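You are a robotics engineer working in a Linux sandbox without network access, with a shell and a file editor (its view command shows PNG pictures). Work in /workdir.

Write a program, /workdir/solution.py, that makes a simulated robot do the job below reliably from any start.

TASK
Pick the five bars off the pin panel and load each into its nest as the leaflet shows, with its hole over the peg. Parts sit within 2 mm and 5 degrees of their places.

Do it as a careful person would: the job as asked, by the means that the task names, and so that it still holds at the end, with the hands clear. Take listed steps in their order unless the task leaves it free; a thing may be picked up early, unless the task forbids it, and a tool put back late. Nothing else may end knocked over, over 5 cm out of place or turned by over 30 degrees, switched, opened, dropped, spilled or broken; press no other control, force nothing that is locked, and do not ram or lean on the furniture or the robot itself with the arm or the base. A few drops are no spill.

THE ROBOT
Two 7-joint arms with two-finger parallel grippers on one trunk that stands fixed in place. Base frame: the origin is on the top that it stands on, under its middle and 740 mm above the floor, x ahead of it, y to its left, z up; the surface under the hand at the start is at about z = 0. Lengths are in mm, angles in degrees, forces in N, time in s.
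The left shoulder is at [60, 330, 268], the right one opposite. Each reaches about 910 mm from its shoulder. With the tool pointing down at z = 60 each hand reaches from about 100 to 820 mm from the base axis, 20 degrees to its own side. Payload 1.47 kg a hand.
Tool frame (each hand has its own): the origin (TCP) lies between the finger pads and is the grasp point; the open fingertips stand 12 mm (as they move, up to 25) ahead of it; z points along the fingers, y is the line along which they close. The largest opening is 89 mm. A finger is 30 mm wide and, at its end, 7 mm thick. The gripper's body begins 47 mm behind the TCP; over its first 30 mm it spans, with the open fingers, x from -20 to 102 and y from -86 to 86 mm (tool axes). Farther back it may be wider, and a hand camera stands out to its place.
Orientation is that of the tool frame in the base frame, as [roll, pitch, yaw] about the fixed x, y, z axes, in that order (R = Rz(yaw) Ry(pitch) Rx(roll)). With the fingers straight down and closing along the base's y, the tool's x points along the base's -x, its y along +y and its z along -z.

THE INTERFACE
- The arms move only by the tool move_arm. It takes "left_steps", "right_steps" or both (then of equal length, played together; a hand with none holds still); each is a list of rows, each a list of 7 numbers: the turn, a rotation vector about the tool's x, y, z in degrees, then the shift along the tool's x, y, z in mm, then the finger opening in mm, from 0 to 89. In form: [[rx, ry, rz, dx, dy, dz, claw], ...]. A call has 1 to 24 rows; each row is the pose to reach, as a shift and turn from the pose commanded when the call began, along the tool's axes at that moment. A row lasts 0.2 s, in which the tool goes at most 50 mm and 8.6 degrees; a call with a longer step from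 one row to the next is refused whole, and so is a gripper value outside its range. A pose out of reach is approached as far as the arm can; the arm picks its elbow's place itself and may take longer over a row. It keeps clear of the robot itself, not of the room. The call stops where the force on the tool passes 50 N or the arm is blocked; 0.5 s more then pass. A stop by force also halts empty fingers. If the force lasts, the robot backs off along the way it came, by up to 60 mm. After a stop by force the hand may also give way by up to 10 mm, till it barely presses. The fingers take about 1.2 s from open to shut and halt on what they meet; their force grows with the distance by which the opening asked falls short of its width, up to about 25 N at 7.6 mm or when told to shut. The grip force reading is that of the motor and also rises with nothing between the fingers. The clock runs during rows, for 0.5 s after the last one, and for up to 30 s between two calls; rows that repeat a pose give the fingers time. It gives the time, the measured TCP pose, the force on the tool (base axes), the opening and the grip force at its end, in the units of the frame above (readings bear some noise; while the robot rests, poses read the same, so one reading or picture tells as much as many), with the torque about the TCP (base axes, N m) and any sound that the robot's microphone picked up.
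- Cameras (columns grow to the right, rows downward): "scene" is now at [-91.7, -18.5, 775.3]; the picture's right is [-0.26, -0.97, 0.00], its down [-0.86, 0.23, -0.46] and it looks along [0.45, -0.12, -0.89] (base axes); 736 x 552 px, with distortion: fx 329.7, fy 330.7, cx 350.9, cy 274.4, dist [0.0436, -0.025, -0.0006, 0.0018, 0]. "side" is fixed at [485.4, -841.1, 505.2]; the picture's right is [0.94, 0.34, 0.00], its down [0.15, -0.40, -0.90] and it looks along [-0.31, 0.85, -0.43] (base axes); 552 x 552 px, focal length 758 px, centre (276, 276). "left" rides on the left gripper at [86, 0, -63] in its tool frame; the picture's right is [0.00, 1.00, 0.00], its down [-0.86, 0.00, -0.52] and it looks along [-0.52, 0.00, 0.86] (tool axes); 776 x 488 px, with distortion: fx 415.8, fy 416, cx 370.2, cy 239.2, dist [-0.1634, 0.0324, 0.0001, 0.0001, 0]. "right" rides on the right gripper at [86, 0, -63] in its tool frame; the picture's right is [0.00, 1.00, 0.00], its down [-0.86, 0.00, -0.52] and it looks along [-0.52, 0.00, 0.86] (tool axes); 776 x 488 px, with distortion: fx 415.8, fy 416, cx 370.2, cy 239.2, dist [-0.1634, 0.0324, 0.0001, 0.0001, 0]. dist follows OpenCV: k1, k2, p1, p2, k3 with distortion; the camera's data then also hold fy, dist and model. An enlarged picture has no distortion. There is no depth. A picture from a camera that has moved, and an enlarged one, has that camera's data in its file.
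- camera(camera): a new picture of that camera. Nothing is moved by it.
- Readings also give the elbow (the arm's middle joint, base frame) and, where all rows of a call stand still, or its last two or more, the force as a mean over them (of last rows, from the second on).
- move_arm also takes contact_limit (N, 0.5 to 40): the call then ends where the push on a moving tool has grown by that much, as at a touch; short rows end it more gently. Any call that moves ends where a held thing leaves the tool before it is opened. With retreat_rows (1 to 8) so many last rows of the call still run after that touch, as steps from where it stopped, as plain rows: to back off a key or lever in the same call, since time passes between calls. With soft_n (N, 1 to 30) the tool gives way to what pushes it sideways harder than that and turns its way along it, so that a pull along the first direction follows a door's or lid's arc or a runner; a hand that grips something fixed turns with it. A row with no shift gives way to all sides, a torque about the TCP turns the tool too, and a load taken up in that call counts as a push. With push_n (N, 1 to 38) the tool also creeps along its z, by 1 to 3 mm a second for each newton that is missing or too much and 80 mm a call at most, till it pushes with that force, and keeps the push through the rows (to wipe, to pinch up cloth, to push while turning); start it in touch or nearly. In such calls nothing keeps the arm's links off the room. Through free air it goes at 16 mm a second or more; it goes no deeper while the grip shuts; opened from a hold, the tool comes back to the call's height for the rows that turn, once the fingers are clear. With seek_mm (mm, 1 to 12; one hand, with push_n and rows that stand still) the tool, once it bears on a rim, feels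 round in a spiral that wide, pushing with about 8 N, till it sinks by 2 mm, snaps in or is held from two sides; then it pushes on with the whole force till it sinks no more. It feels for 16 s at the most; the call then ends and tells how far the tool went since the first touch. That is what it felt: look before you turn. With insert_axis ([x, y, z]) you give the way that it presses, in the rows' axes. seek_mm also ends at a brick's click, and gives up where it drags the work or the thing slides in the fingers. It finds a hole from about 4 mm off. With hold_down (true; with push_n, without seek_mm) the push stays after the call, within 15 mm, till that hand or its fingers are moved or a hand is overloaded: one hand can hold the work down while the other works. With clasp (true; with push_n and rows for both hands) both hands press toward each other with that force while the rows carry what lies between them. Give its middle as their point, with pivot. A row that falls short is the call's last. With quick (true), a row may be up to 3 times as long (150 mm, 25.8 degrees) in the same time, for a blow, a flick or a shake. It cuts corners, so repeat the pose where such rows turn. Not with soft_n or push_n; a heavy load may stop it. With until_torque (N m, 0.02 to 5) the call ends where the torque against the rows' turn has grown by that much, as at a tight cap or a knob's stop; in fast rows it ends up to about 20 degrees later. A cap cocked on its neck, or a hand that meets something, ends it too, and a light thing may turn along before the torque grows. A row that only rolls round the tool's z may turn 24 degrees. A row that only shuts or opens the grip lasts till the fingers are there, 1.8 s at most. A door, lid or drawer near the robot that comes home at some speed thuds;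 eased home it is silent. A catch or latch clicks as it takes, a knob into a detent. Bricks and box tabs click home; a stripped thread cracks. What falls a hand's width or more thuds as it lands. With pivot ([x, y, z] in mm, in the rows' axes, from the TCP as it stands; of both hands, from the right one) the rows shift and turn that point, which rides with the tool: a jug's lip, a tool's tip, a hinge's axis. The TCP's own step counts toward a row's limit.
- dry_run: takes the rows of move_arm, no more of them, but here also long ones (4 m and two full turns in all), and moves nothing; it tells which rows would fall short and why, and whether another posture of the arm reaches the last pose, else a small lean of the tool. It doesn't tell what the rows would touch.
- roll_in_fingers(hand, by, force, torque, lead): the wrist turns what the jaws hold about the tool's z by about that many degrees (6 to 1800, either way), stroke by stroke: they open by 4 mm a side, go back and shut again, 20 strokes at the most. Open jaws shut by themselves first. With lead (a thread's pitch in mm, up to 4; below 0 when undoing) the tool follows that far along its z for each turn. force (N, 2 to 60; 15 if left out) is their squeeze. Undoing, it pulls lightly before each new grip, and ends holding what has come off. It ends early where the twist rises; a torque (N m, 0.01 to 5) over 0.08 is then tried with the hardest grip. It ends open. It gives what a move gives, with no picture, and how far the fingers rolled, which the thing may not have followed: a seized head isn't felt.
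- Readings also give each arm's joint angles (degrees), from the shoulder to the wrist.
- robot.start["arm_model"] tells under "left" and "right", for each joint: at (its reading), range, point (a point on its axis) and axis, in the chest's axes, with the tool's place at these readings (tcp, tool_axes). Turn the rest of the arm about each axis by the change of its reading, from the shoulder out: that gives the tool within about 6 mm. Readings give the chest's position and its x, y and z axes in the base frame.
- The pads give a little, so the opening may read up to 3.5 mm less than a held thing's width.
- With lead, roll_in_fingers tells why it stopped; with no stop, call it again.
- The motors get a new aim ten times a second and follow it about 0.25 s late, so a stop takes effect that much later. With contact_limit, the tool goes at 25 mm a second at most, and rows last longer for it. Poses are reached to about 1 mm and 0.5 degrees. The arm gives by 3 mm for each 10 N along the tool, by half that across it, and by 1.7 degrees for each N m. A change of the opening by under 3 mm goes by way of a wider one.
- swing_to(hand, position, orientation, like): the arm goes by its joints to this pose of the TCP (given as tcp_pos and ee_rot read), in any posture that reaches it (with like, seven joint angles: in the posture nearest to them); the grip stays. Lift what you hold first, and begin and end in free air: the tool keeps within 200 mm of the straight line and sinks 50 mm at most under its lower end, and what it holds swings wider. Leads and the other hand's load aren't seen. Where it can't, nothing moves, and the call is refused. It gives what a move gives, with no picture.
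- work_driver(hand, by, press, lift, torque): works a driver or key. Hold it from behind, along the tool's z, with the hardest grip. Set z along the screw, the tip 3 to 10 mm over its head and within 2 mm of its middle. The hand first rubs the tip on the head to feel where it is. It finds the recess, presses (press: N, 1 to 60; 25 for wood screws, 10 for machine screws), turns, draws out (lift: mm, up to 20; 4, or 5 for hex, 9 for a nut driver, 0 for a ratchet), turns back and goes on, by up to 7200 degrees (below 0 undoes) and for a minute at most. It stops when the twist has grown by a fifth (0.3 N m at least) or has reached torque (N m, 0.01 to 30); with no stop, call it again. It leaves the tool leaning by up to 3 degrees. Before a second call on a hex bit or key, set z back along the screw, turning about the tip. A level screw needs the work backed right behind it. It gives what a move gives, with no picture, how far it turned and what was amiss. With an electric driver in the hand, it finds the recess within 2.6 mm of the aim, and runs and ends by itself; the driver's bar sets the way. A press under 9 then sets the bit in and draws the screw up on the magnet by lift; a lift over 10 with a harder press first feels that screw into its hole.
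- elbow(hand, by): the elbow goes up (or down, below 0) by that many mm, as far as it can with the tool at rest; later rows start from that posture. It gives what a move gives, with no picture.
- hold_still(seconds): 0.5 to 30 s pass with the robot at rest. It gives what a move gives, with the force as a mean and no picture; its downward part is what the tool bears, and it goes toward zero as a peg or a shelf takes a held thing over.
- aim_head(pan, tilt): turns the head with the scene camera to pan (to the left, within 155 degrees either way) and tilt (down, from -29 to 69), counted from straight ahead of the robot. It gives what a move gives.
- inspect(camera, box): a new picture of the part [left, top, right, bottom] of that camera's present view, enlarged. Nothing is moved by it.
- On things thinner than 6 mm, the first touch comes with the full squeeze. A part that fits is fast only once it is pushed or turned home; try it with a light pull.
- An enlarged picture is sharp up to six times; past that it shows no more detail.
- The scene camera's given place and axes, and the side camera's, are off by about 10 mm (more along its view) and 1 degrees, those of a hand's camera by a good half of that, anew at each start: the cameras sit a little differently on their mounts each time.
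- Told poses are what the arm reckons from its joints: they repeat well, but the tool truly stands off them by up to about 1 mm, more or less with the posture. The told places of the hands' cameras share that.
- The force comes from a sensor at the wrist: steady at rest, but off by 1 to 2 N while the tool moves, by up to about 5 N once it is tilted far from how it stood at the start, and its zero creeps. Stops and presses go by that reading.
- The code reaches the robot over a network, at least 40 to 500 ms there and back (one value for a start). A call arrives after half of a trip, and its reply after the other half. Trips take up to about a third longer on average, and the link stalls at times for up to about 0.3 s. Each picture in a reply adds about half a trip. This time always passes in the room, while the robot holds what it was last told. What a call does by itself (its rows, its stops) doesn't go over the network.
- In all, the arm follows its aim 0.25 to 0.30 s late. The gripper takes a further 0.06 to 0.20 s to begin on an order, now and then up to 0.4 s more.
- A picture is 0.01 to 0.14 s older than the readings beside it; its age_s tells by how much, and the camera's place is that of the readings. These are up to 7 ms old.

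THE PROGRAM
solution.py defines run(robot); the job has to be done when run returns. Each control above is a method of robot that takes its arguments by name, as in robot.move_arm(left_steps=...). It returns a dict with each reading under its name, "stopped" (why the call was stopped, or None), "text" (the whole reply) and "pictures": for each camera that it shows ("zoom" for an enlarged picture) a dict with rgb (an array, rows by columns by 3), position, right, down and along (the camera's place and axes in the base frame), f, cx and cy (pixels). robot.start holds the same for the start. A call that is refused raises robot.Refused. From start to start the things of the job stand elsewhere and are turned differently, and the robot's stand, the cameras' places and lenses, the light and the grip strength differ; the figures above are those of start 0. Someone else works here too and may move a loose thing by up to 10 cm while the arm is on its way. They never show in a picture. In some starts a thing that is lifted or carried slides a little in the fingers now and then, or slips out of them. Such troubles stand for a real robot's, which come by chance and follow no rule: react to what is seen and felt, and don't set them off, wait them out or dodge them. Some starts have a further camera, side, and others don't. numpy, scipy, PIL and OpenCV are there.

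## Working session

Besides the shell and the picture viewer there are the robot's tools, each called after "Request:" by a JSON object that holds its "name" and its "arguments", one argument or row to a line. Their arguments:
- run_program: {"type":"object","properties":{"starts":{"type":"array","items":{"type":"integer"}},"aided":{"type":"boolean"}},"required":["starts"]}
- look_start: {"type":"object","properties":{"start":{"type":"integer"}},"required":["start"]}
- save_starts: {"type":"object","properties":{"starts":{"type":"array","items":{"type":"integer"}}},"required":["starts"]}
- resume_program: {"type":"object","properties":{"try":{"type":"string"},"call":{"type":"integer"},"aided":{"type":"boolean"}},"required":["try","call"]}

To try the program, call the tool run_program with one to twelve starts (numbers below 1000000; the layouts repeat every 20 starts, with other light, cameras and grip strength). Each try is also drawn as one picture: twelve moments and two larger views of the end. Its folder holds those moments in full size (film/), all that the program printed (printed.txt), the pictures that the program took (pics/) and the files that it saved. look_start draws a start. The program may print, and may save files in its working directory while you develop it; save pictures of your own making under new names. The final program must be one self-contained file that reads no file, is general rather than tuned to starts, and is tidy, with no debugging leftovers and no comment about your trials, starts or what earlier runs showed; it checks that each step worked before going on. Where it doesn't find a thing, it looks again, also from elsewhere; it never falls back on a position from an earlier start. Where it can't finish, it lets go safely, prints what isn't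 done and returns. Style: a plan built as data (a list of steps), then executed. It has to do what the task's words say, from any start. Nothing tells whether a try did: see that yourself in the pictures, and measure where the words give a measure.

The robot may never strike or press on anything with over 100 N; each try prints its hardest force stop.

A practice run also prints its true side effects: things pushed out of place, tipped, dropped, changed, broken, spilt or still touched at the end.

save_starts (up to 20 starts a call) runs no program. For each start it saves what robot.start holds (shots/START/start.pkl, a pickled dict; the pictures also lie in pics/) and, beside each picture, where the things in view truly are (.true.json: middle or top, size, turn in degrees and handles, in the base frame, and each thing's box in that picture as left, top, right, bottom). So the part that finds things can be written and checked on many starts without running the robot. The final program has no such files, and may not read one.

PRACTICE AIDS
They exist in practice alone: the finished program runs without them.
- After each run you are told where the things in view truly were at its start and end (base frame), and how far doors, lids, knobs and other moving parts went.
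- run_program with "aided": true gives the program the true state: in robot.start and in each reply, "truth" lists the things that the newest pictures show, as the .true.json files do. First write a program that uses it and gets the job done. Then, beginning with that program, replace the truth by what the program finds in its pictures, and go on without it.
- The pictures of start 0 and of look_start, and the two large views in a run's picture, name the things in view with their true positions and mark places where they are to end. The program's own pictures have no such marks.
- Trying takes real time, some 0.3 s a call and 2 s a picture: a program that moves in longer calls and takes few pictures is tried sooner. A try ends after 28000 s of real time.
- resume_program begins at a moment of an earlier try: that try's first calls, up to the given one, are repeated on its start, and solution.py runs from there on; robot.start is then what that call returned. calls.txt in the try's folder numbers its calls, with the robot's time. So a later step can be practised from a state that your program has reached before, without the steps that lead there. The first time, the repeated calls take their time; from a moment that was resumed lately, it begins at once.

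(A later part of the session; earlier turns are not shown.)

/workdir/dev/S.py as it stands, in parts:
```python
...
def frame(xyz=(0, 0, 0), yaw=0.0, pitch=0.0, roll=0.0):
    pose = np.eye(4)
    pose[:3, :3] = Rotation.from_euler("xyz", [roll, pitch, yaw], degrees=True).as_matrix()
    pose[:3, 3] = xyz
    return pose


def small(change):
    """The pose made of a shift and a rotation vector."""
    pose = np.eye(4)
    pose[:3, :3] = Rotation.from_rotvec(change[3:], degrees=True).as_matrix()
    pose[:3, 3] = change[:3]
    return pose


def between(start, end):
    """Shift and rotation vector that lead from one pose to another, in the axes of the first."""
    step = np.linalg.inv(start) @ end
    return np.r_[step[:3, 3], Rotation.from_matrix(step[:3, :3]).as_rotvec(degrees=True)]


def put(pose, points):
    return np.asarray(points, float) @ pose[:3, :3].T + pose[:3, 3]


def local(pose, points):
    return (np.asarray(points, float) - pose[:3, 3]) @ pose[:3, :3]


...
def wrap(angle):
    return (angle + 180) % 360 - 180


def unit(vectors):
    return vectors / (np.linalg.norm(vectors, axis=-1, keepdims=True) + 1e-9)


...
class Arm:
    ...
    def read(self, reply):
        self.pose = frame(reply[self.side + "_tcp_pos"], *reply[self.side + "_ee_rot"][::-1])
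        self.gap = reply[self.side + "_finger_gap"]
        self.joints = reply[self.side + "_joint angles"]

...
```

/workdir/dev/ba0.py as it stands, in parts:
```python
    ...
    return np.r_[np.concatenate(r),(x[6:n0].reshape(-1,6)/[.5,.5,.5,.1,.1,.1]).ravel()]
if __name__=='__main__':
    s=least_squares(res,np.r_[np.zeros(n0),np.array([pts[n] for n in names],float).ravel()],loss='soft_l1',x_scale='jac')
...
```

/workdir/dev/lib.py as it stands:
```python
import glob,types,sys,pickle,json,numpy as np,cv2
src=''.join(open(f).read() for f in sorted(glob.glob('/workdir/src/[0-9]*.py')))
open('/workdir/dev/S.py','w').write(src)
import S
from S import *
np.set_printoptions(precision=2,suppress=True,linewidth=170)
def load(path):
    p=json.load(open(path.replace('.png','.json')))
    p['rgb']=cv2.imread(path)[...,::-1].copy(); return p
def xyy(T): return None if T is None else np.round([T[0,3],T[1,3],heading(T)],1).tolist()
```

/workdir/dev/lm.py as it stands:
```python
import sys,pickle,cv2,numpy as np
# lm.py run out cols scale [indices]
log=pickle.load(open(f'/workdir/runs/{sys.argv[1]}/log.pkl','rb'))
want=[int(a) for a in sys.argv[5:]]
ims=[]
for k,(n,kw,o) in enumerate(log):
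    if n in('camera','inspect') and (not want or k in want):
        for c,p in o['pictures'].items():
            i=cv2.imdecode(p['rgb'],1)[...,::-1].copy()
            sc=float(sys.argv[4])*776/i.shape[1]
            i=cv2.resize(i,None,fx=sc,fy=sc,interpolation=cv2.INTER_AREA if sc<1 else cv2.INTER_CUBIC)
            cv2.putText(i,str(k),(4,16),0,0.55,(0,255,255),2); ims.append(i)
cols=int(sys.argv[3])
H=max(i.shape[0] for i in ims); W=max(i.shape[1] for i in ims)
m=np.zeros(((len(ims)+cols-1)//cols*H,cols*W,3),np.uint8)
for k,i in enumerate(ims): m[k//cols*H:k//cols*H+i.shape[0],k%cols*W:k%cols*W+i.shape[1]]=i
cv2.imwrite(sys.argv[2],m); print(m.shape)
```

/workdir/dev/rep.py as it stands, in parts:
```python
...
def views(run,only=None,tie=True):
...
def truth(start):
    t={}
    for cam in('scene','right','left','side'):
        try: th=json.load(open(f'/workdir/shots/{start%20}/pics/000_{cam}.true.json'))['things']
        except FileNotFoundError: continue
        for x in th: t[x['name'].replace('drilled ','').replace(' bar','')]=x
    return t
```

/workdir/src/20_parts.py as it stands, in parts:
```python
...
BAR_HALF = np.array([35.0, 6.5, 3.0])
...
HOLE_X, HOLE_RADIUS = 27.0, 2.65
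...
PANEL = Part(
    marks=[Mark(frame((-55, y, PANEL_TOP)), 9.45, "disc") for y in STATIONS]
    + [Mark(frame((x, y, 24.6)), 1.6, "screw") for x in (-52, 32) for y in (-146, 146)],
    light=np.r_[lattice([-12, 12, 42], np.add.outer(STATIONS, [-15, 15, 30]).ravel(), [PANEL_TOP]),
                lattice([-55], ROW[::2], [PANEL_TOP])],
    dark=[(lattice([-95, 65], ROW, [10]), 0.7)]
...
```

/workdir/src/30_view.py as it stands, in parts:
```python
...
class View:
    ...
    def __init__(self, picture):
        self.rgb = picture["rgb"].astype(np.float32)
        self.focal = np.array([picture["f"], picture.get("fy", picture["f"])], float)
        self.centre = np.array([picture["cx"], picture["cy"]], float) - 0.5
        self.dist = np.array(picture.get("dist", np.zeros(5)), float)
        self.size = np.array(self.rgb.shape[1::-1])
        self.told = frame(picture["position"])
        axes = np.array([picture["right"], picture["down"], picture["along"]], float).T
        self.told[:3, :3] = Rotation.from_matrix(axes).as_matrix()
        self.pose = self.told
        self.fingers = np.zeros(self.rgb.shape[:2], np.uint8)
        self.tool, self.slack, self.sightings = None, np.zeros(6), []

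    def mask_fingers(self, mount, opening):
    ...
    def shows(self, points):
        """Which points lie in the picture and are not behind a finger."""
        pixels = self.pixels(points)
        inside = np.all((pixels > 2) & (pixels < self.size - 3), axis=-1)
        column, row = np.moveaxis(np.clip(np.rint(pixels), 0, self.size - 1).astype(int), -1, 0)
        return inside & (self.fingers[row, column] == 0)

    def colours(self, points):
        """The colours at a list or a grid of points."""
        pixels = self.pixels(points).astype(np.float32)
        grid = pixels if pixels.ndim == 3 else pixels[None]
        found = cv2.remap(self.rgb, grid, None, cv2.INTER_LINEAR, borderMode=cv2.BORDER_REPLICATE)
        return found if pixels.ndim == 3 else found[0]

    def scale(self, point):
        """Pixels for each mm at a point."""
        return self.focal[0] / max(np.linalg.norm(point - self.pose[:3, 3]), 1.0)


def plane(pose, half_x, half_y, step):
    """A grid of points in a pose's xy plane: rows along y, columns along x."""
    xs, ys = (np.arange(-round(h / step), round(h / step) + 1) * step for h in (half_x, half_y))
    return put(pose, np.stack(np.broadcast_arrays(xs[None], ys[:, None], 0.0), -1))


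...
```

```bash
cd /workdir && python dev/lm.py 009_start18 dev/a.png 2 1; python dev/lm.py 009_start15 dev/b.png 2 1
```

```text
(1464, 1552, 3)
(1464, 1552, 3)
```

View /workdir/dev/a.png

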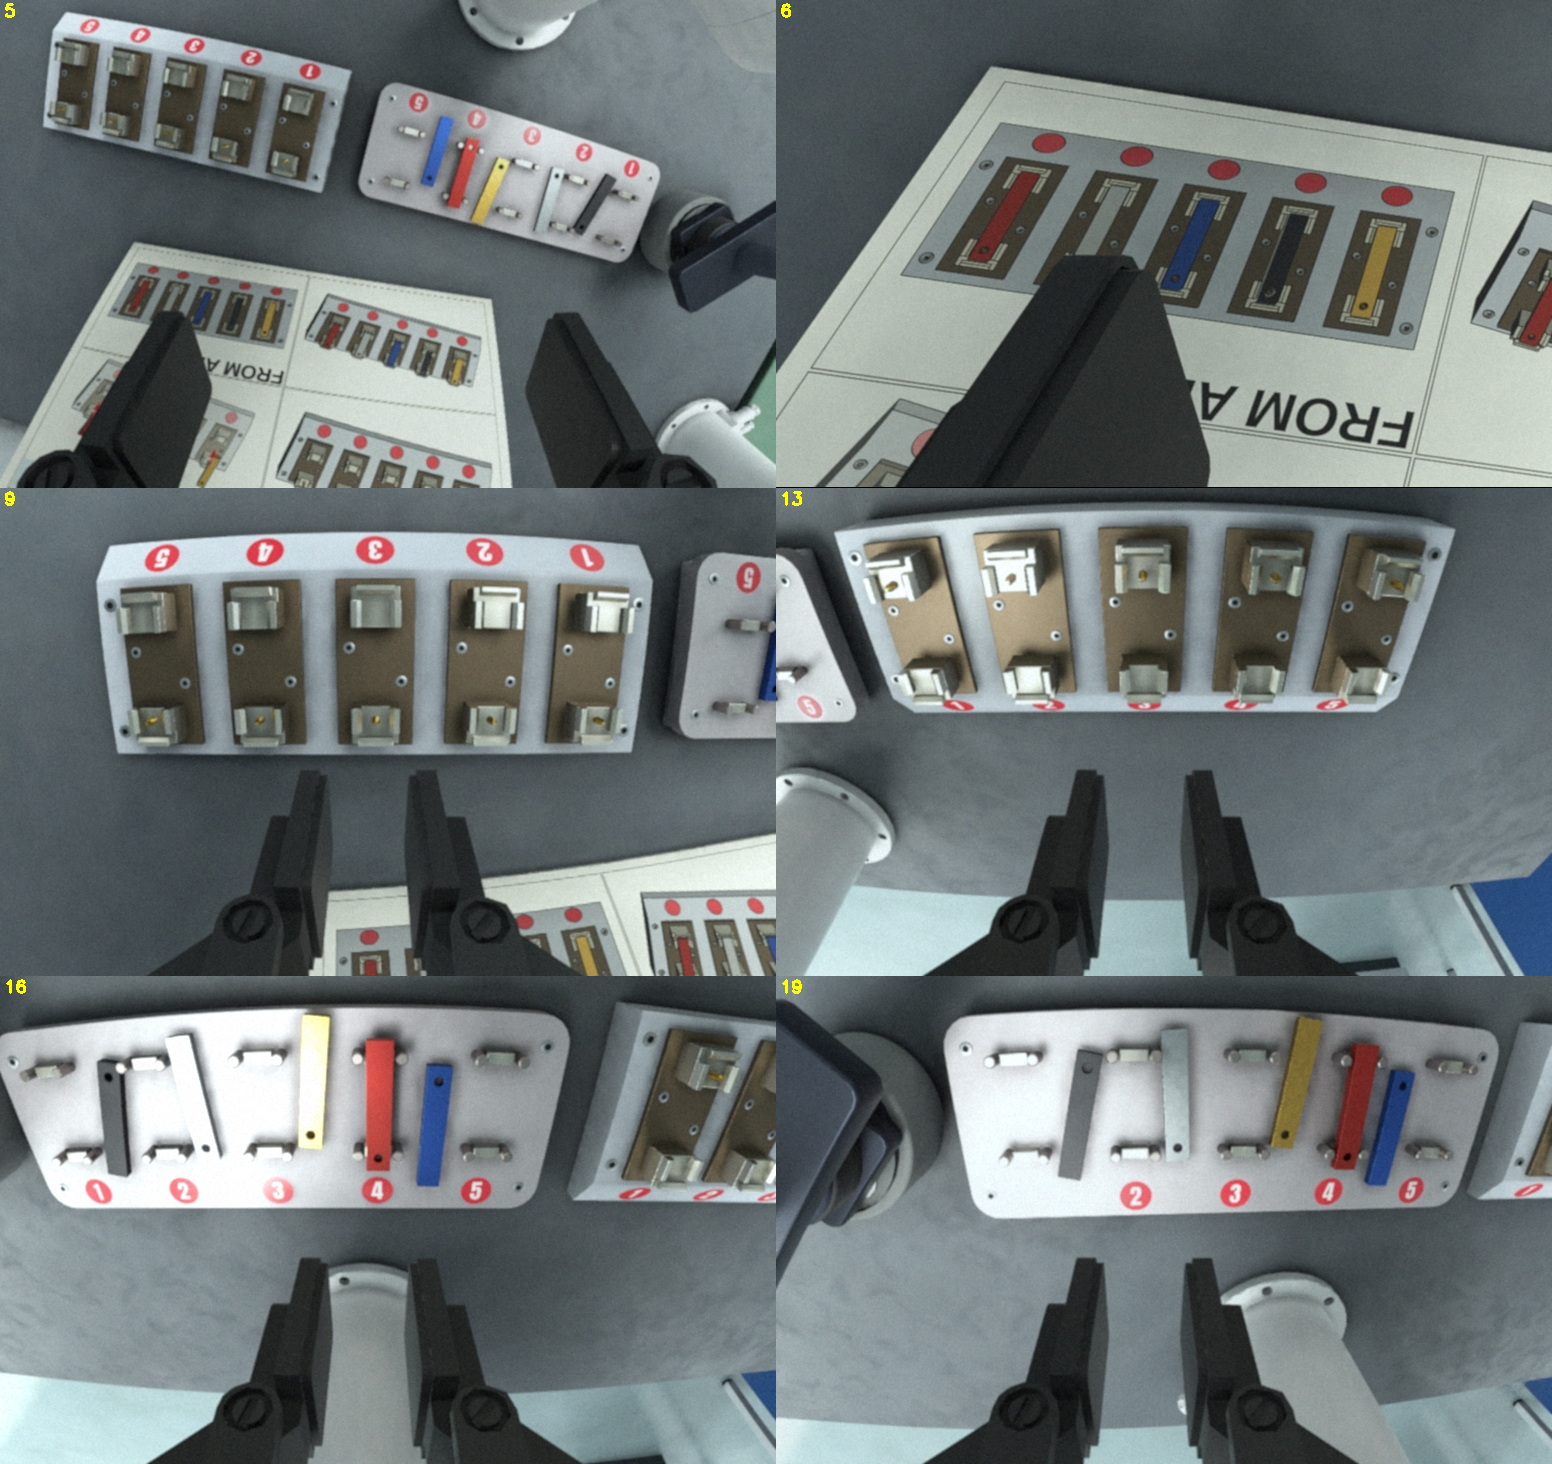

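```bash
cd /workdir && cat > src/40_bars.py <<'E'
# ---------------------------------------------------------------- bars in pictures

HALF_TURN = frame(yaw=180)
TINTS = {"red": (0.95, 0.0), "brass": (0.15, -0.95), "blue": (-0.75, 0.7), "black": (0, 0.03), "steel": (-0.04, 0.02)}


def bar_edges():
    """Short pieces of a bar's edges and of its hole's rims: points, directions, and the faces they part."""
    (half_x, half_y, half_z), (ex, ey, ez) = BAR_HALF - 0.1, np.eye(3)
    steps, pieces = np.linspace(-1, 1, 4)[:, None], []
    for up in (-1, 1):
        for side in (-1, 1):
            pieces += [((x, side * half_y, up * half_z) + 4.2 * steps * ex, ex, up * ez * 13, side * ey * 6, 1.0)
                       for x in np.linspace(-28.5, 28.5, 6)]
            pieces += [((side * half_x, y, up * half_z) + 2 * steps * ey, ey, up * ez * 13, side * ex * 6, 1.0)
                       for y in (-2.8, 2.8)]
        for angles in np.radians(np.arange(0, 360, 22.5)).reshape(4, 4, 1):
            out, round_ = np.cos(angles) * ex + np.sin(angles) * ey, np.cos(angles) * ey - np.sin(angles) * ex
            pieces.append(((HOLE_X, 0, up * half_z) + HOLE_RADIUS * out, round_, up * ez * 13, 0 * ez, 0.7))
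    return (np.array([p[0] for p in pieces]), np.array([np.broadcast_to(p[1], (4, 3)) for p in pieces]),
            np.array([p[2:4] for p in pieces]), np.array([p[4] for p in pieces]))


EDGE_POINTS, EDGE_WAYS, EDGE_FACES, EDGE_WEIGHTS = bar_edges()
IS_RIM = ~EDGE_FACES[:, 1].any(1)


def strength(gradient):
    return np.log1p(np.sqrt(np.sum(gradient * gradient, axis=-1)) / 1.5)


def bar_guesses(view, middle, radius):
    """(score, pose) of the bar-like outlines whose top lies at the middle's height, within radius of it."""
    step, size = 1.3, 2 * round((radius + 45) / 1.3) + 1
    grid = plane(frame(middle), radius + 45, radius + 45, step)
    photo = cv2.GaussianBlur(view.colours(grid), (0, 0), 0.6)
    usable = view.shows(grid) & (np.linalg.norm(grid - middle, axis=2) < radius)
    best, best_yaw = np.zeros((2, size, size), np.float32)

    def at(image, *places):
        return [np.roll(image, (-y, -x), (0, 1)) for x, y in places]

    for yaw in np.arange(0, 180, 4):
        turn = cv2.getRotationMatrix2D((size // 2, size // 2), float(yaw), 1)
        turned = cv2.warpAffine(photo, turn, (size, size))
        along, across = (cv2.Sobel(turned, -1, *order, scale=0.125) for order in ((1, 0), (0, 1)))
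        sides = cv2.blur(cv2.dilate(strength(cv2.blur(across, (11, 1))), np.ones((3, 1))), (41, 1))
        ends = cv2.dilate(strength(cv2.blur(along, (1, 7))), np.ones((1, 5)))
        hole = cv2.dilate(strength(cv2.blur(turned, (3, 3)) - cv2.blur(turned, (9, 7))), np.ones((3, 3)))
        rough = cv2.blur(strength(np.abs(along) + np.abs(across)), (35, 5))
        sides, ends = at(sides, (0, -5), (0, 5)), at(ends, (-27, 0), (27, 0))
        score = (np.minimum(*sides) + 0.25 * sum(sides) + 0.3 * np.minimum(*ends) + 0.15 * sum(ends)
                 + 0.4 * np.maximum(*at(hole, (-21, 0), (21, 0))) - 2 * rough)
        score = cv2.warpAffine(score, turn, (size, size), flags=cv2.WARP_INVERSE_MAP | cv2.INTER_LINEAR) * usable
        best_yaw[score > best] = yaw
        best = np.maximum(best, score)
    peaks = np.argwhere((best == cv2.dilate(best, np.ones((9, 9)))) & (best > 1.5))
    return [(best[r, c], frame(grid[r, c] - (0, 0, BAR_HALF[2]), best_yaw[r, c])) for r, c in peaks]


def edge_weights(view, bar):
    """How much each piece of edge counts in a view: nothing if it is turned away or hidden."""
    toward = unit(local(bar, view.pose[:3, 3]) - EDGE_POINTS.mean(1))
    widest = np.einsum("pfk,pk->pf", EDGE_FACES, toward).max(1) * view.scale(bar[:3, 3])
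    return EDGE_WEIGHTS * np.clip(widest / 2 - 0.5, 0, 1) * view.shows(put(bar, EDGE_POINTS)).all(1)


def edge_strengths(view, bar, changes, used, blur):
    """For each change of a bar's pose, the contrast across each of the used pieces of edge."""
    points = put(bar, EDGE_POINTS[used])
    ways = unit(view.pixels(put(bar, EDGE_POINTS[used] + 0.1 * EDGE_WAYS[used])) - view.pixels(points))
    turns = Rotation.from_rotvec(changes[:, 3:], degrees=True).as_matrix()
    moved = EDGE_POINTS[used].reshape(-1, 3) @ turns.transpose(0, 2, 1) + changes[:, None, :3]
    pixels = view.pixels(put(bar, moved)).astype(np.float32)
    right, down = (cv2.remap(image, pixels, None, cv2.INTER_CUBIC).reshape(len(changes), -1, 4, 3)
                   for image in view.gradients(blur))
    return strength((down * ways[..., :1] - right * ways[..., 1:]).mean(2))


def fit_bar(views, bars, spread, rims=True):
    """The change of pose that lays a bar's edges best on the pictures' edges.

    bars holds the guessed pose for each view; spread is how far off it may be, along and about its axes.
    """
    random, spread = np.random.default_rng(0), np.asarray(spread, float)
    mean, scatter = np.zeros(6), np.eye(6)
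    for blur, rounds in ((2.2, 5), (1.3, 6), (0.8, 8)):
        weights = [edge_weights(view, bar @ small(mean * spread)) * (rims | ~IS_RIM) for view, bar in zip(views, bars)]
        scatter += np.diag(np.minimum(1, (np.array([0.2, 0.2, 0.3, 2, 0.7, 0.4]) * blur / spread) ** 2))
        for _ in range(rounds):
            draws = mean + random.standard_normal((250, 6)) @ np.linalg.cholesky(scatter).T
            score = -0.15 * np.sum(draws ** 2, axis=1)
            for view, bar, weight in zip(views, bars, weights):
                if weight.any():
                    score += edge_strengths(view, bar, draws * spread, weight > 0, blur) @ weight[weight > 0]
            best = draws[np.argsort(-score)[:25]]
            scatter = 0.25 * scatter + 0.75 * (best - mean).T @ (best - mean) / len(best)
            mean = best.mean(0)
    return small(mean * spread)


def support(view, bar):
    """How far a picture bears a bar's outline out, from 0 to 1, and how much of the outline it shows."""
    weight = edge_weights(view, bar) * ~IS_RIM * (EDGE_FACES[:, 0] @ bar[2, :3] > -1)
    if not weight.any():
        return 0.0, 0.0
    reach = 3 / view.scale(bar[:3, 3])
    near = [(0, 0, 0, 0, 0, 0)] + [(side * reach, side * reach, 0, 0, 0, 0) for side in (-1, 1)]
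    on, *off = edge_strengths(view, bar, np.array(near), weight > 0, 1.0)
    sharp = np.clip((on - np.mean(off, axis=0)) / 0.5, 0, 1)
    return sharp @ weight[weight > 0] / weight.sum(), weight.sum() / 16


def hole_signs(view, bar):
    """How much the colours vary round the hole's place, and round the same place at the other end."""
    up = np.sign(local(bar, view.pose[:3, 3])[2]) * BAR_HALF[2]
    signs = []
    for x in (HOLE_X, -HOLE_X):
        grid = plane(bar @ frame((x, 0, up)), 4, 4, 0.5)
        patch = cv2.GaussianBlur(view.colours(grid), (0, 0), 1.2)[view.shows(grid)]
        signs.append(np.sqrt(patch.var(0).sum()) if len(patch) > 200 else np.nan)
    return np.array(signs)


def face_colour(view, bar):
    grid = plane(bar, 21, 2, 1.0)
    return np.median(view.colours(grid)[view.shows(grid)], axis=0)


E
python - <<'E'
s=open('/workdir/src/30_view.py').read()
s=s.replace('''        self.tool, self.slack, self.sightings = None, np.zeros(6), []
''','''        self.tool, self.slack, self.sightings, self.blurred = None, np.zeros(6), [], {}
''')
s=s.replace('''    def scale(self''','''    def gradients(self, blur):
        """How the colours change to the right and downward."""
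        if blur not in self.blurred:
            image = cv2.GaussianBlur(self.rgb, (0, 0), blur)
            self.blurred[blur] = [cv2.Sobel(image, -1, *order, scale=0.125) for order in ((1, 0), (0, 1))]
        return self.blurred[blur]

    def scale(self''')
open('/workdir/src/30_view.py','w').write(s)
E
cat > dev/t8.py <<'E'
from rep import *
import glob,os,time
def tpose(x):
    return frame(x['centre'],x['yaw']+90)
runs=sys.argv[1:] or [os.path.basename(r) for r in sorted(glob.glob('/workdir/runs/009_*'))]
for r in runs:
    b,vs,log=views(r); s=int(r.split('start')[1]); T={n:tpose(x) for n,x in truth(s).items() if n!='leaflet'}
    P=b.parts['panel']
    vv=[v for v in vs.values() if v.kind=='camera' and v.pose[2,3]<330 and v.shows(P[:3,3][None]+[0,0,30])[0]]
    for v in vv:
        t=time.time(); g=sorted(bar_guesses(v,put(P,(0,0,34)),170),key=lambda g:-g[0]); t=time.time()-t
        out=[]
        for sc,p in g[:9]:
            n=min(T,key=lambda n:np.linalg.norm((T[n]-p)[:2,3])); d=between(T[n],p)
            ok=np.hypot(*d[:2])<6 and abs(wrap(2*d[5]))<12
            out.append(f'{n if ok else "--"} {sc:.1f}')
        print(r,f'{t:.1f}s',len(g),out)
E
cd dev && python t8.py
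```

```text
009_start1 0.6s 101 ['steel 7.4', 'brass 7.1', 'red 6.4', 'black 6.2', 'blue 5.8', '-- 4.6', '-- 4.1', '-- 4.0', '-- 4.0']
009_start1 0.5s 134 ['blue 6.5', 'red 6.2', 'black 6.1', 'brass 5.9', 'steel 5.6', '-- 5.0', '-- 4.4', '-- 4.1', '-- 3.7']
009_start11 0.6s 132 ['black 6.8', 'blue 6.7', 'red 6.6', 'brass 5.5', 'steel 5.5', '-- 5.3', '-- 4.5', '-- 4.4', '-- 4.2']
009_start11 0.6s 141 ['red 7.4', 'steel 7.3', 'brass 6.7', '-- 6.6', 'black 6.6', 'blue 6.2', '-- 4.5', '-- 4.2', '-- 4.2']
009_start11 0.6s 126 ['black 7.2', 'blue 6.9', 'red 6.4', 'steel 6.2', '-- 5.7', 'brass 5.7', '-- 4.9', '-- 4.7', '-- 4.6']
009_start12 0.6s 137 ['red 6.7', 'black 6.5', 'blue 6.3', 'steel 5.5', 'brass 5.4', '-- 4.2', '-- 4.2', '-- 4.0', '-- 3.8']
009_start12 0.6s 127 ['brass 8.4', 'red 7.5', 'black 7.4', '-- 5.7', 'blue 5.6', '-- 4.8', '-- 4.7', '-- 4.6', '-- 4.4']
009_start12 0.6s 132 ['steel 7.5', 'black 6.8', 'red 6.5', 'blue 5.9', '-- 5.8', 'brass 5.8', '-- 5.4', '-- 4.6', '-- 4.3']
009_start14 0.5s 143 ['red 7.0', 'blue 6.7', 'black 6.6', 'brass 5.7', 'steel 5.3', '-- 4.0', '-- 4.0', '-- 3.9', '-- 3.8']
009_start14 0.6s 120 ['steel 8.4', '-- 7.5', 'red 6.9', 'black 6.9', 'brass 6.2', 'blue 5.5', '-- 4.6', '-- 4.3', '-- 4.3']
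009_start14 0.7s 130 ['red 6.7', 'steel 6.6', 'black 6.5', 'blue 6.3', '-- 6.0', 'brass 5.6', '-- 4.4', '-- 4.0', '-- 3.9']
009_start15 0.6s 125 ['-- 6.7', 'blue 6.4', 'black 6.2', 'brass 5.5', 'steel 5.2', '-- 4.4', '-- 4.1', '-- 4.1', '-- 3.9']
009_start15 0.5s 128 ['steel 7.7', '-- 7.0', 'black 6.9', 'brass 6.9', '-- 6.6', 'red 6.6', '-- 6.4', 'blue 6.1', '-- 4.3']
009_start15 0.6s 120 ['-- 6.8', 'steel 6.8', 'black 6.7', 'blue 6.6', '-- 6.3', '-- 6.3', 'brass 5.8', '-- 5.5', '-- 4.8']
009_start16 0.5s 109 ['steel 7.9', 'brass 6.8', 'black 6.6', 'red 6.4', 'blue 6.0', '-- 4.3', '-- 4.3', '-- 4.3', '-- 4.2']
009_start16 0.5s 126 ['black 6.5', 'red 6.1', 'blue 6.1', 'brass 6.0', 'steel 5.9', '-- 4.9', '-- 4.2', '-- 3.6', '-- 3.5']
009_start17 0.5s 140 ['red 6.6', 'black 6.3', 'blue 6.1', 'brass 5.5', 'steel 5.1', '-- 4.4', '-- 4.1', '-- 4.0', '-- 4.0']
009_start17 0.5s 121 ['red 7.5', 'brass 7.2', 'black 7.0', '-- 6.8', '-- 6.1', 'blue 5.5', '-- 4.9', '-- 4.7', '-- 4.5']
009_start17 0.6s 115 ['steel 7.8', 'black 6.7', 'red 6.6', 'blue 6.4', '-- 6.0', 'brass 5.7', '-- 5.4', '-- 4.7', '-- 4.6']
009_start18 0.6s 112 ['black 7.3', '-- 6.7', 'blue 6.2', '-- 5.9', 'red 5.8', 'brass 5.8', '-- 5.2', '-- 5.1', '-- 4.8']
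009_start18 0.5s 130 ['black 6.9', 'blue 5.8', 'red 5.5', '-- 5.4', 'brass 5.4', '-- 4.4', '-- 4.3', '-- 4.1', 'steel 4.1']
009_start2 0.6s 123 ['black 7.7', 'steel 7.4', 'blue 6.6', 'brass 6.1', 'red 5.9', '-- 5.5', '-- 5.3', '-- 5.3', '-- 5.2']
009_start2 0.6s 123 ['black 7.0', 'red 6.7', 'blue 6.3', 'brass 5.6', '-- 4.9', '-- 4.9', 'steel 4.7', '-- 4.6', '-- 4.6']
009_start3 0.6s 111 ['steel 8.1', 'red 6.7', 'black 6.6', 'brass 6.1', 'blue 5.5', '-- 4.4', '-- 4.1', '-- 4.1', '-- 4.1']
009_start3 0.5s 133 ['red 6.8', 'black 6.5', 'blue 6.3', 'steel 6.3', 'brass 5.6', '-- 5.0', '-- 4.8', '-- 4.5', '-- 4.0']
009_start6 0.7s 147 ['red 7.6', 'black 7.0', 'blue 6.4', 'brass 5.4', 'steel 5.4', '-- 4.7', '-- 4.3', '-- 4.2', '-- 4.1']
009_start6 0.7s 115 ['steel 7.3', 'red 7.1', 'black 6.8', '-- 6.7', '-- 6.4', 'brass 5.9', 'blue 5.5', '-- 5.2', '-- 4.9']
009_start6 0.8s 133 ['red 7.3', 'black 7.2', 'steel 6.8', 'blue 6.7', '-- 6.5', '-- 6.1', 'brass 5.6', '-- 5.5', '-- 4.8']
009_start9 0.8s 131 ['red 6.6', 'black 6.5', 'blue 6.4', 'brass 6.0', 'steel 5.4', '-- 4.5', '-- 4.0', '-- 3.9', '-- 3.9']
009_start9 0.7s 123 ['brass 7.6', 'black 7.4', 'red 7.3', 'steel 7.0', '-- 6.3', 'blue 6.2', '-- 4.8', '-- 4.3', '-- 4.3']
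009_start9 0.7s 123 ['black 7.0', 'blue 6.8', 'red 6.7', 'brass 6.2', 'steel 6.0', '-- 6.0', '-- 5.7', '-- 5.1', '-- 4.4']
```

```bash
cd /workdir && cat > dev/t9.py <<'E'
from rep import *
import glob,os,time
def tpose(x): return frame(x['centre'],x['yaw']+90)
def draw(v,bar,img,sc,off):
    w=edge_weights(v,bar)
    for pts,ww in zip(EDGE_POINTS,w):
        if ww>0:
            for p in (v.pixels(put(bar,pts))-off+0.5)*sc-0.5: cv2.circle(img,tuple(np.rint(p).astype(int)),0,(0,255,0),-1)
def crop(v,bar,sc=3,R=(34,82)):
    c=np.rint(v.pixels(bar[:3,3])).astype(int); off=c-R
    im=cv2.getRectSubPix(v.rgb,(2*R[0]+1,2*R[1]+1),tuple(map(float,c)))[...,::-1].astype(np.uint8)
    im=cv2.resize(im,None,fx=sc,fy=sc,interpolation=cv2.INTER_CUBIC); draw(v,bar,im,sc,off); return im
if __name__=='__main__':
  runs=sys.argv[1:] or [os.path.basename(r) for r in sorted(glob.glob('/workdir/runs/009_*'))]
  for r in runs:
    b,vs,log=views(r); s=int(r.split('start')[1]); TT=truth(s); T={n:tpose(x) for n,x in TT.items() if n!='leaflet'}
    P=b.parts['panel']
    vv=[v for v in vs.values() if v.kind=='camera' and v.pose[2,3]<330 and v.shows(P[:3,3][None]+[0,0,30])[0]]
    g=sorted([g for v in vv for g in bar_guesses(v,put(P,(0,0,34)),170)],key=lambda g:-g[0])
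    done=[]; ims=[]; print(r)
    for sc,p in g:
        if any(np.all(np.abs(local(q,p[:3,3])[:2])<(40,9)) for q in done): continue
        if len(done)>=8: break
        t=time.time()
        p=p@fit_bar(vv,[p]*len(vv),(4,2,3,2,6,3),rims=False)
        hs=np.array([hole_signs(v,p) for v in vv]); h=np.nansum(np.log(hs[:,0]/hs[:,1]))
        if h<0: p=p@HALF_TURN
        p=p@fit_bar(vv,[p]*len(vv),(1,1,1,1.5,2,1)); t=time.time()-t
        done.append(p)
        n=min(T,key=lambda n:np.linalg.norm((T[n]-p)[:2,3])); d=between(T[n],p); ok=np.hypot(*d[:2])<6
        col=np.array([face_colour(v,p) for v in vv]); white=np.array([np.median(v.colours(put(P,PANEL.light))[v.shows(put(P,PANEL.light))],axis=0) for v in vv])
        print(f'  {n if ok else "--":6s}{sc:.1f} {t:.1f}s',d if ok else '',TT[n]['tilt'],'sup',np.array([support(v,p)[0] for v in vv]),f'hole {abs(h)/len(vv):.1f}',np.log(col[:,0]/col[:,1]),np.log(col[:,2]/col[:,1]),col.mean(1)/white.mean(1))
        if ok: ims.append(np.vstack([crop(v,p) for v in vv]))
    cv2.imwrite('a.png',np.hstack(ims))
E
cd dev && python t9.py 009_start6 009_start15 009_start2 009_start18
```

```text
009_start6
  red   7.6 0.5s [ 0.24 -0.31 -0.12  2.39  0.22 -0.32] 0 sup [1. 1. 1.] hole 3.2 [1.14 0.92 1.11] [-0.08 -0.08 -0.06] [0.46 0.75 0.44]
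  steel 7.3 0.4s [-0.11  0.16 -0.25  0.02  0.28 -0.26] 0 sup [1. 1. 1.] hole 2.6 [-0.03 -0.01 -0.01] [0.   0.01 0.  ] [1.18 1.27 1.37]
  black 7.2 0.4s [-0.07 -0.07 -0.68  0.17  9.23 -0.42] 9 sup [1.   0.94 0.95] hole 2.4 [-0.02 -0.   -0.  ] [0.05 0.04 0.03] [0.31 0.32 0.41]
  blue  6.7 0.5s [-0.07 -0.07 -0.09 -2.02 -0.23 -0.03] 0 sup [1. 1. 1.] hole 2.7 [-0.56 -0.47 -0.48] [0.69 0.64 0.66] [0.45 0.57 0.46]
  brass 5.9 0.4s [ 0.08  0.66 -0.33  0.86  0.32 -0.18] 0 sup [1. 1. 1.] hole 2.8 [0.18 0.   0.14] [-0.72 -0.13 -0.67] [0.98 1.27 1.08]
  --    5.2 0.4s  9 sup [0.59 0.73 0.52] hole 0.3 [0.03 0.03 0.03] [0.02 0.02 0.01] [1.02 0.94 1.22]
  --    4.9 0.4s  0 sup [0.6  0.55 0.58] hole 0.9 [0.03 0.03 0.03] [0.02 0.01 0.02] [1.03 1.13 0.91]
  --    4.8 0.4s  0 sup [0.31 0.49 0.38] hole 0.7 [0.02 0.03 0.02] [0.03 0.03 0.03] [0.92 0.78 0.87]
009_start15
  steel 7.7 0.7s [ 0.09 -0.17 -0.5  -3.82  0.85 -0.41] 0 sup [1. 1. 1.] hole 3.0 [-0.05 -0.02 -0.03] [0.02 0.01 0.01] [1.1  1.27 1.29]
  black 6.9 0.7s [ 0.45  0.02 -0.5  -0.53  0.04 -0.16] 0 sup [1.   0.94 0.92] hole 2.3 [-0.03 -0.03 -0.02] [0.05 0.04 0.04] [0.36 0.36 0.48]
  brass 6.9 0.6s [-0.11 -0.16 -0.1  -2.02  0.19 -0.1 ] 0 sup [1. 1. 1.] hole 2.7 [ 0.16 -0.01  0.15] [-0.73 -0.16 -0.69] [0.76 1.22 0.98]
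  red   6.8 0.6s [-0.42 -0.45  0.46  2.24 -8.58  0.13] 9 sup [0.99 1.   0.92] hole 2.5 [1.11 1.05 1.12] [-0.08 -0.07 -0.08] [0.46 0.52 0.41]
  blue  6.6 0.6s [-0.23  0.12 -0.08 -1.31 -0.41  0.13] 0 sup [1. 1. 1.] hole 2.6 [-0.58 -0.47 -0.51] [0.68 0.57 0.66] [0.5  0.73 0.49]
  --    4.8 0.4s  0 sup [0.52 0.56 0.64] hole 2.6 [0.01 0.01 0.  ] [0.02 0.01 0.01] [1.07 1.02 0.98]
  --    4.3 0.4s  0 sup [0.36 0.41 0.52] hole 0.2 [0.01 0.01 0.01] [0.02 0.01 0.01] [1.1  1.11 1.05]
  --    4.2 0.4s  0 sup [0.39 0.54 0.64] hole 0.5 [0.   0.01 0.01] [0.02 0.02 0.02] [0.98 0.96 1.06]
009_start2
  black 7.7 0.3s [ 0.72 -0.6   0.74  1.71  0.08  0.02] 0 sup [1.   0.85] hole 3.0 [-0.03 -0.02] [0.05 0.05] [0.57 0.64]
  steel 7.4 0.3s [-0.66  0.11 -0.24 -0.66 -0.1  -0.24] 0 sup [0.96 1.  ] hole 4.2 [ 0.   -0.05] [0.   0.03] [1.21 1.11]
  red   6.7 0.3s [-0.28 -0.1  -0.2   3.83  0.2  -0.08] 0 sup [1.   0.95] hole 2.6 [1.02 1.09] [-0.06 -0.06] [0.55 0.43]
  blue  6.6 0.3s [ 0.33  0.13  0.28 -3.35 -0.4  -0.18] 0 sup [1. 1.] hole 3.1 [-0.55 -0.52] [0.68 0.67] [0.4  0.51]
  brass 6.1 0.3s [-0.48  0.14  0.13  1.11  9.08 -0.03] 9 sup [1. 1.] hole 4.4 [0.   0.18] [-0.17 -0.71] [1.15 0.71]
  --    5.5 0.3s  0 sup [0.38 0.32] hole 1.9 [-0. -0.] [-0. -0.] [1.21 1.58]
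  --    5.3 0.3s  0 sup [0.48 0.45] hole 2.9 [-0.    0.01] [0.   0.03] [1.21 1.43]
  --    5.3 0.2s  0 sup [0.76 0.47] hole 3.4 [-0.  0.] [0.01 0.03] [1.2 1.3]
009_start18
  black 7.3 0.3s [ 0.68  0.05 -0.04  0.93  0.49  0.03] 0 sup [0.88 0.96] hole 2.2 [-0.06 -0.05] [0.02 0.03] [0.5  0.76]
  --    6.7 0.3s  0 sup [0.94 0.88] hole 2.6 [-0.   -0.09] [-0.    0.01] [1.21 1.11]
  blue  6.2 0.4s [ 0.56 -0.3  -0.06 -3.09 -0.35 -0.05] 0 sup [1. 1.] hole 2.3 [-0.57 -0.63] [0.65 0.66] [0.43 0.48]
  --    5.9 0.3s  0 sup [0.62 0.59] hole 1.5 [-0.   -0.03] [-0.    0.01] [1.21 0.98]
  red   5.8 0.3s [ 0.07  0.62 -0.6   4.02  0.56  0.15] 0 sup [1.  0.9] hole 2.1 [0.98 1.08] [-0.09 -0.1 ] [0.55 0.43]
  brass 5.8 0.4s [ 0.17 -0.13 -0.4   1.88 -0.1  -0.2 ] 0 sup [1. 1.] hole 2.3 [0.   0.14] [-0.01 -0.74] [1.21 0.65]
  --    5.4 0.2s  0 sup [0.63 0.58] hole 0.5 [-0.02 -0.03] [0.01 0.01] [0.99 1.6 ]
  --    5.2 0.3s  0 sup [0.59 0.54] hole 2.2 [-0.03 -0.03] [0.01 0.01] [1.17 1.43]
```

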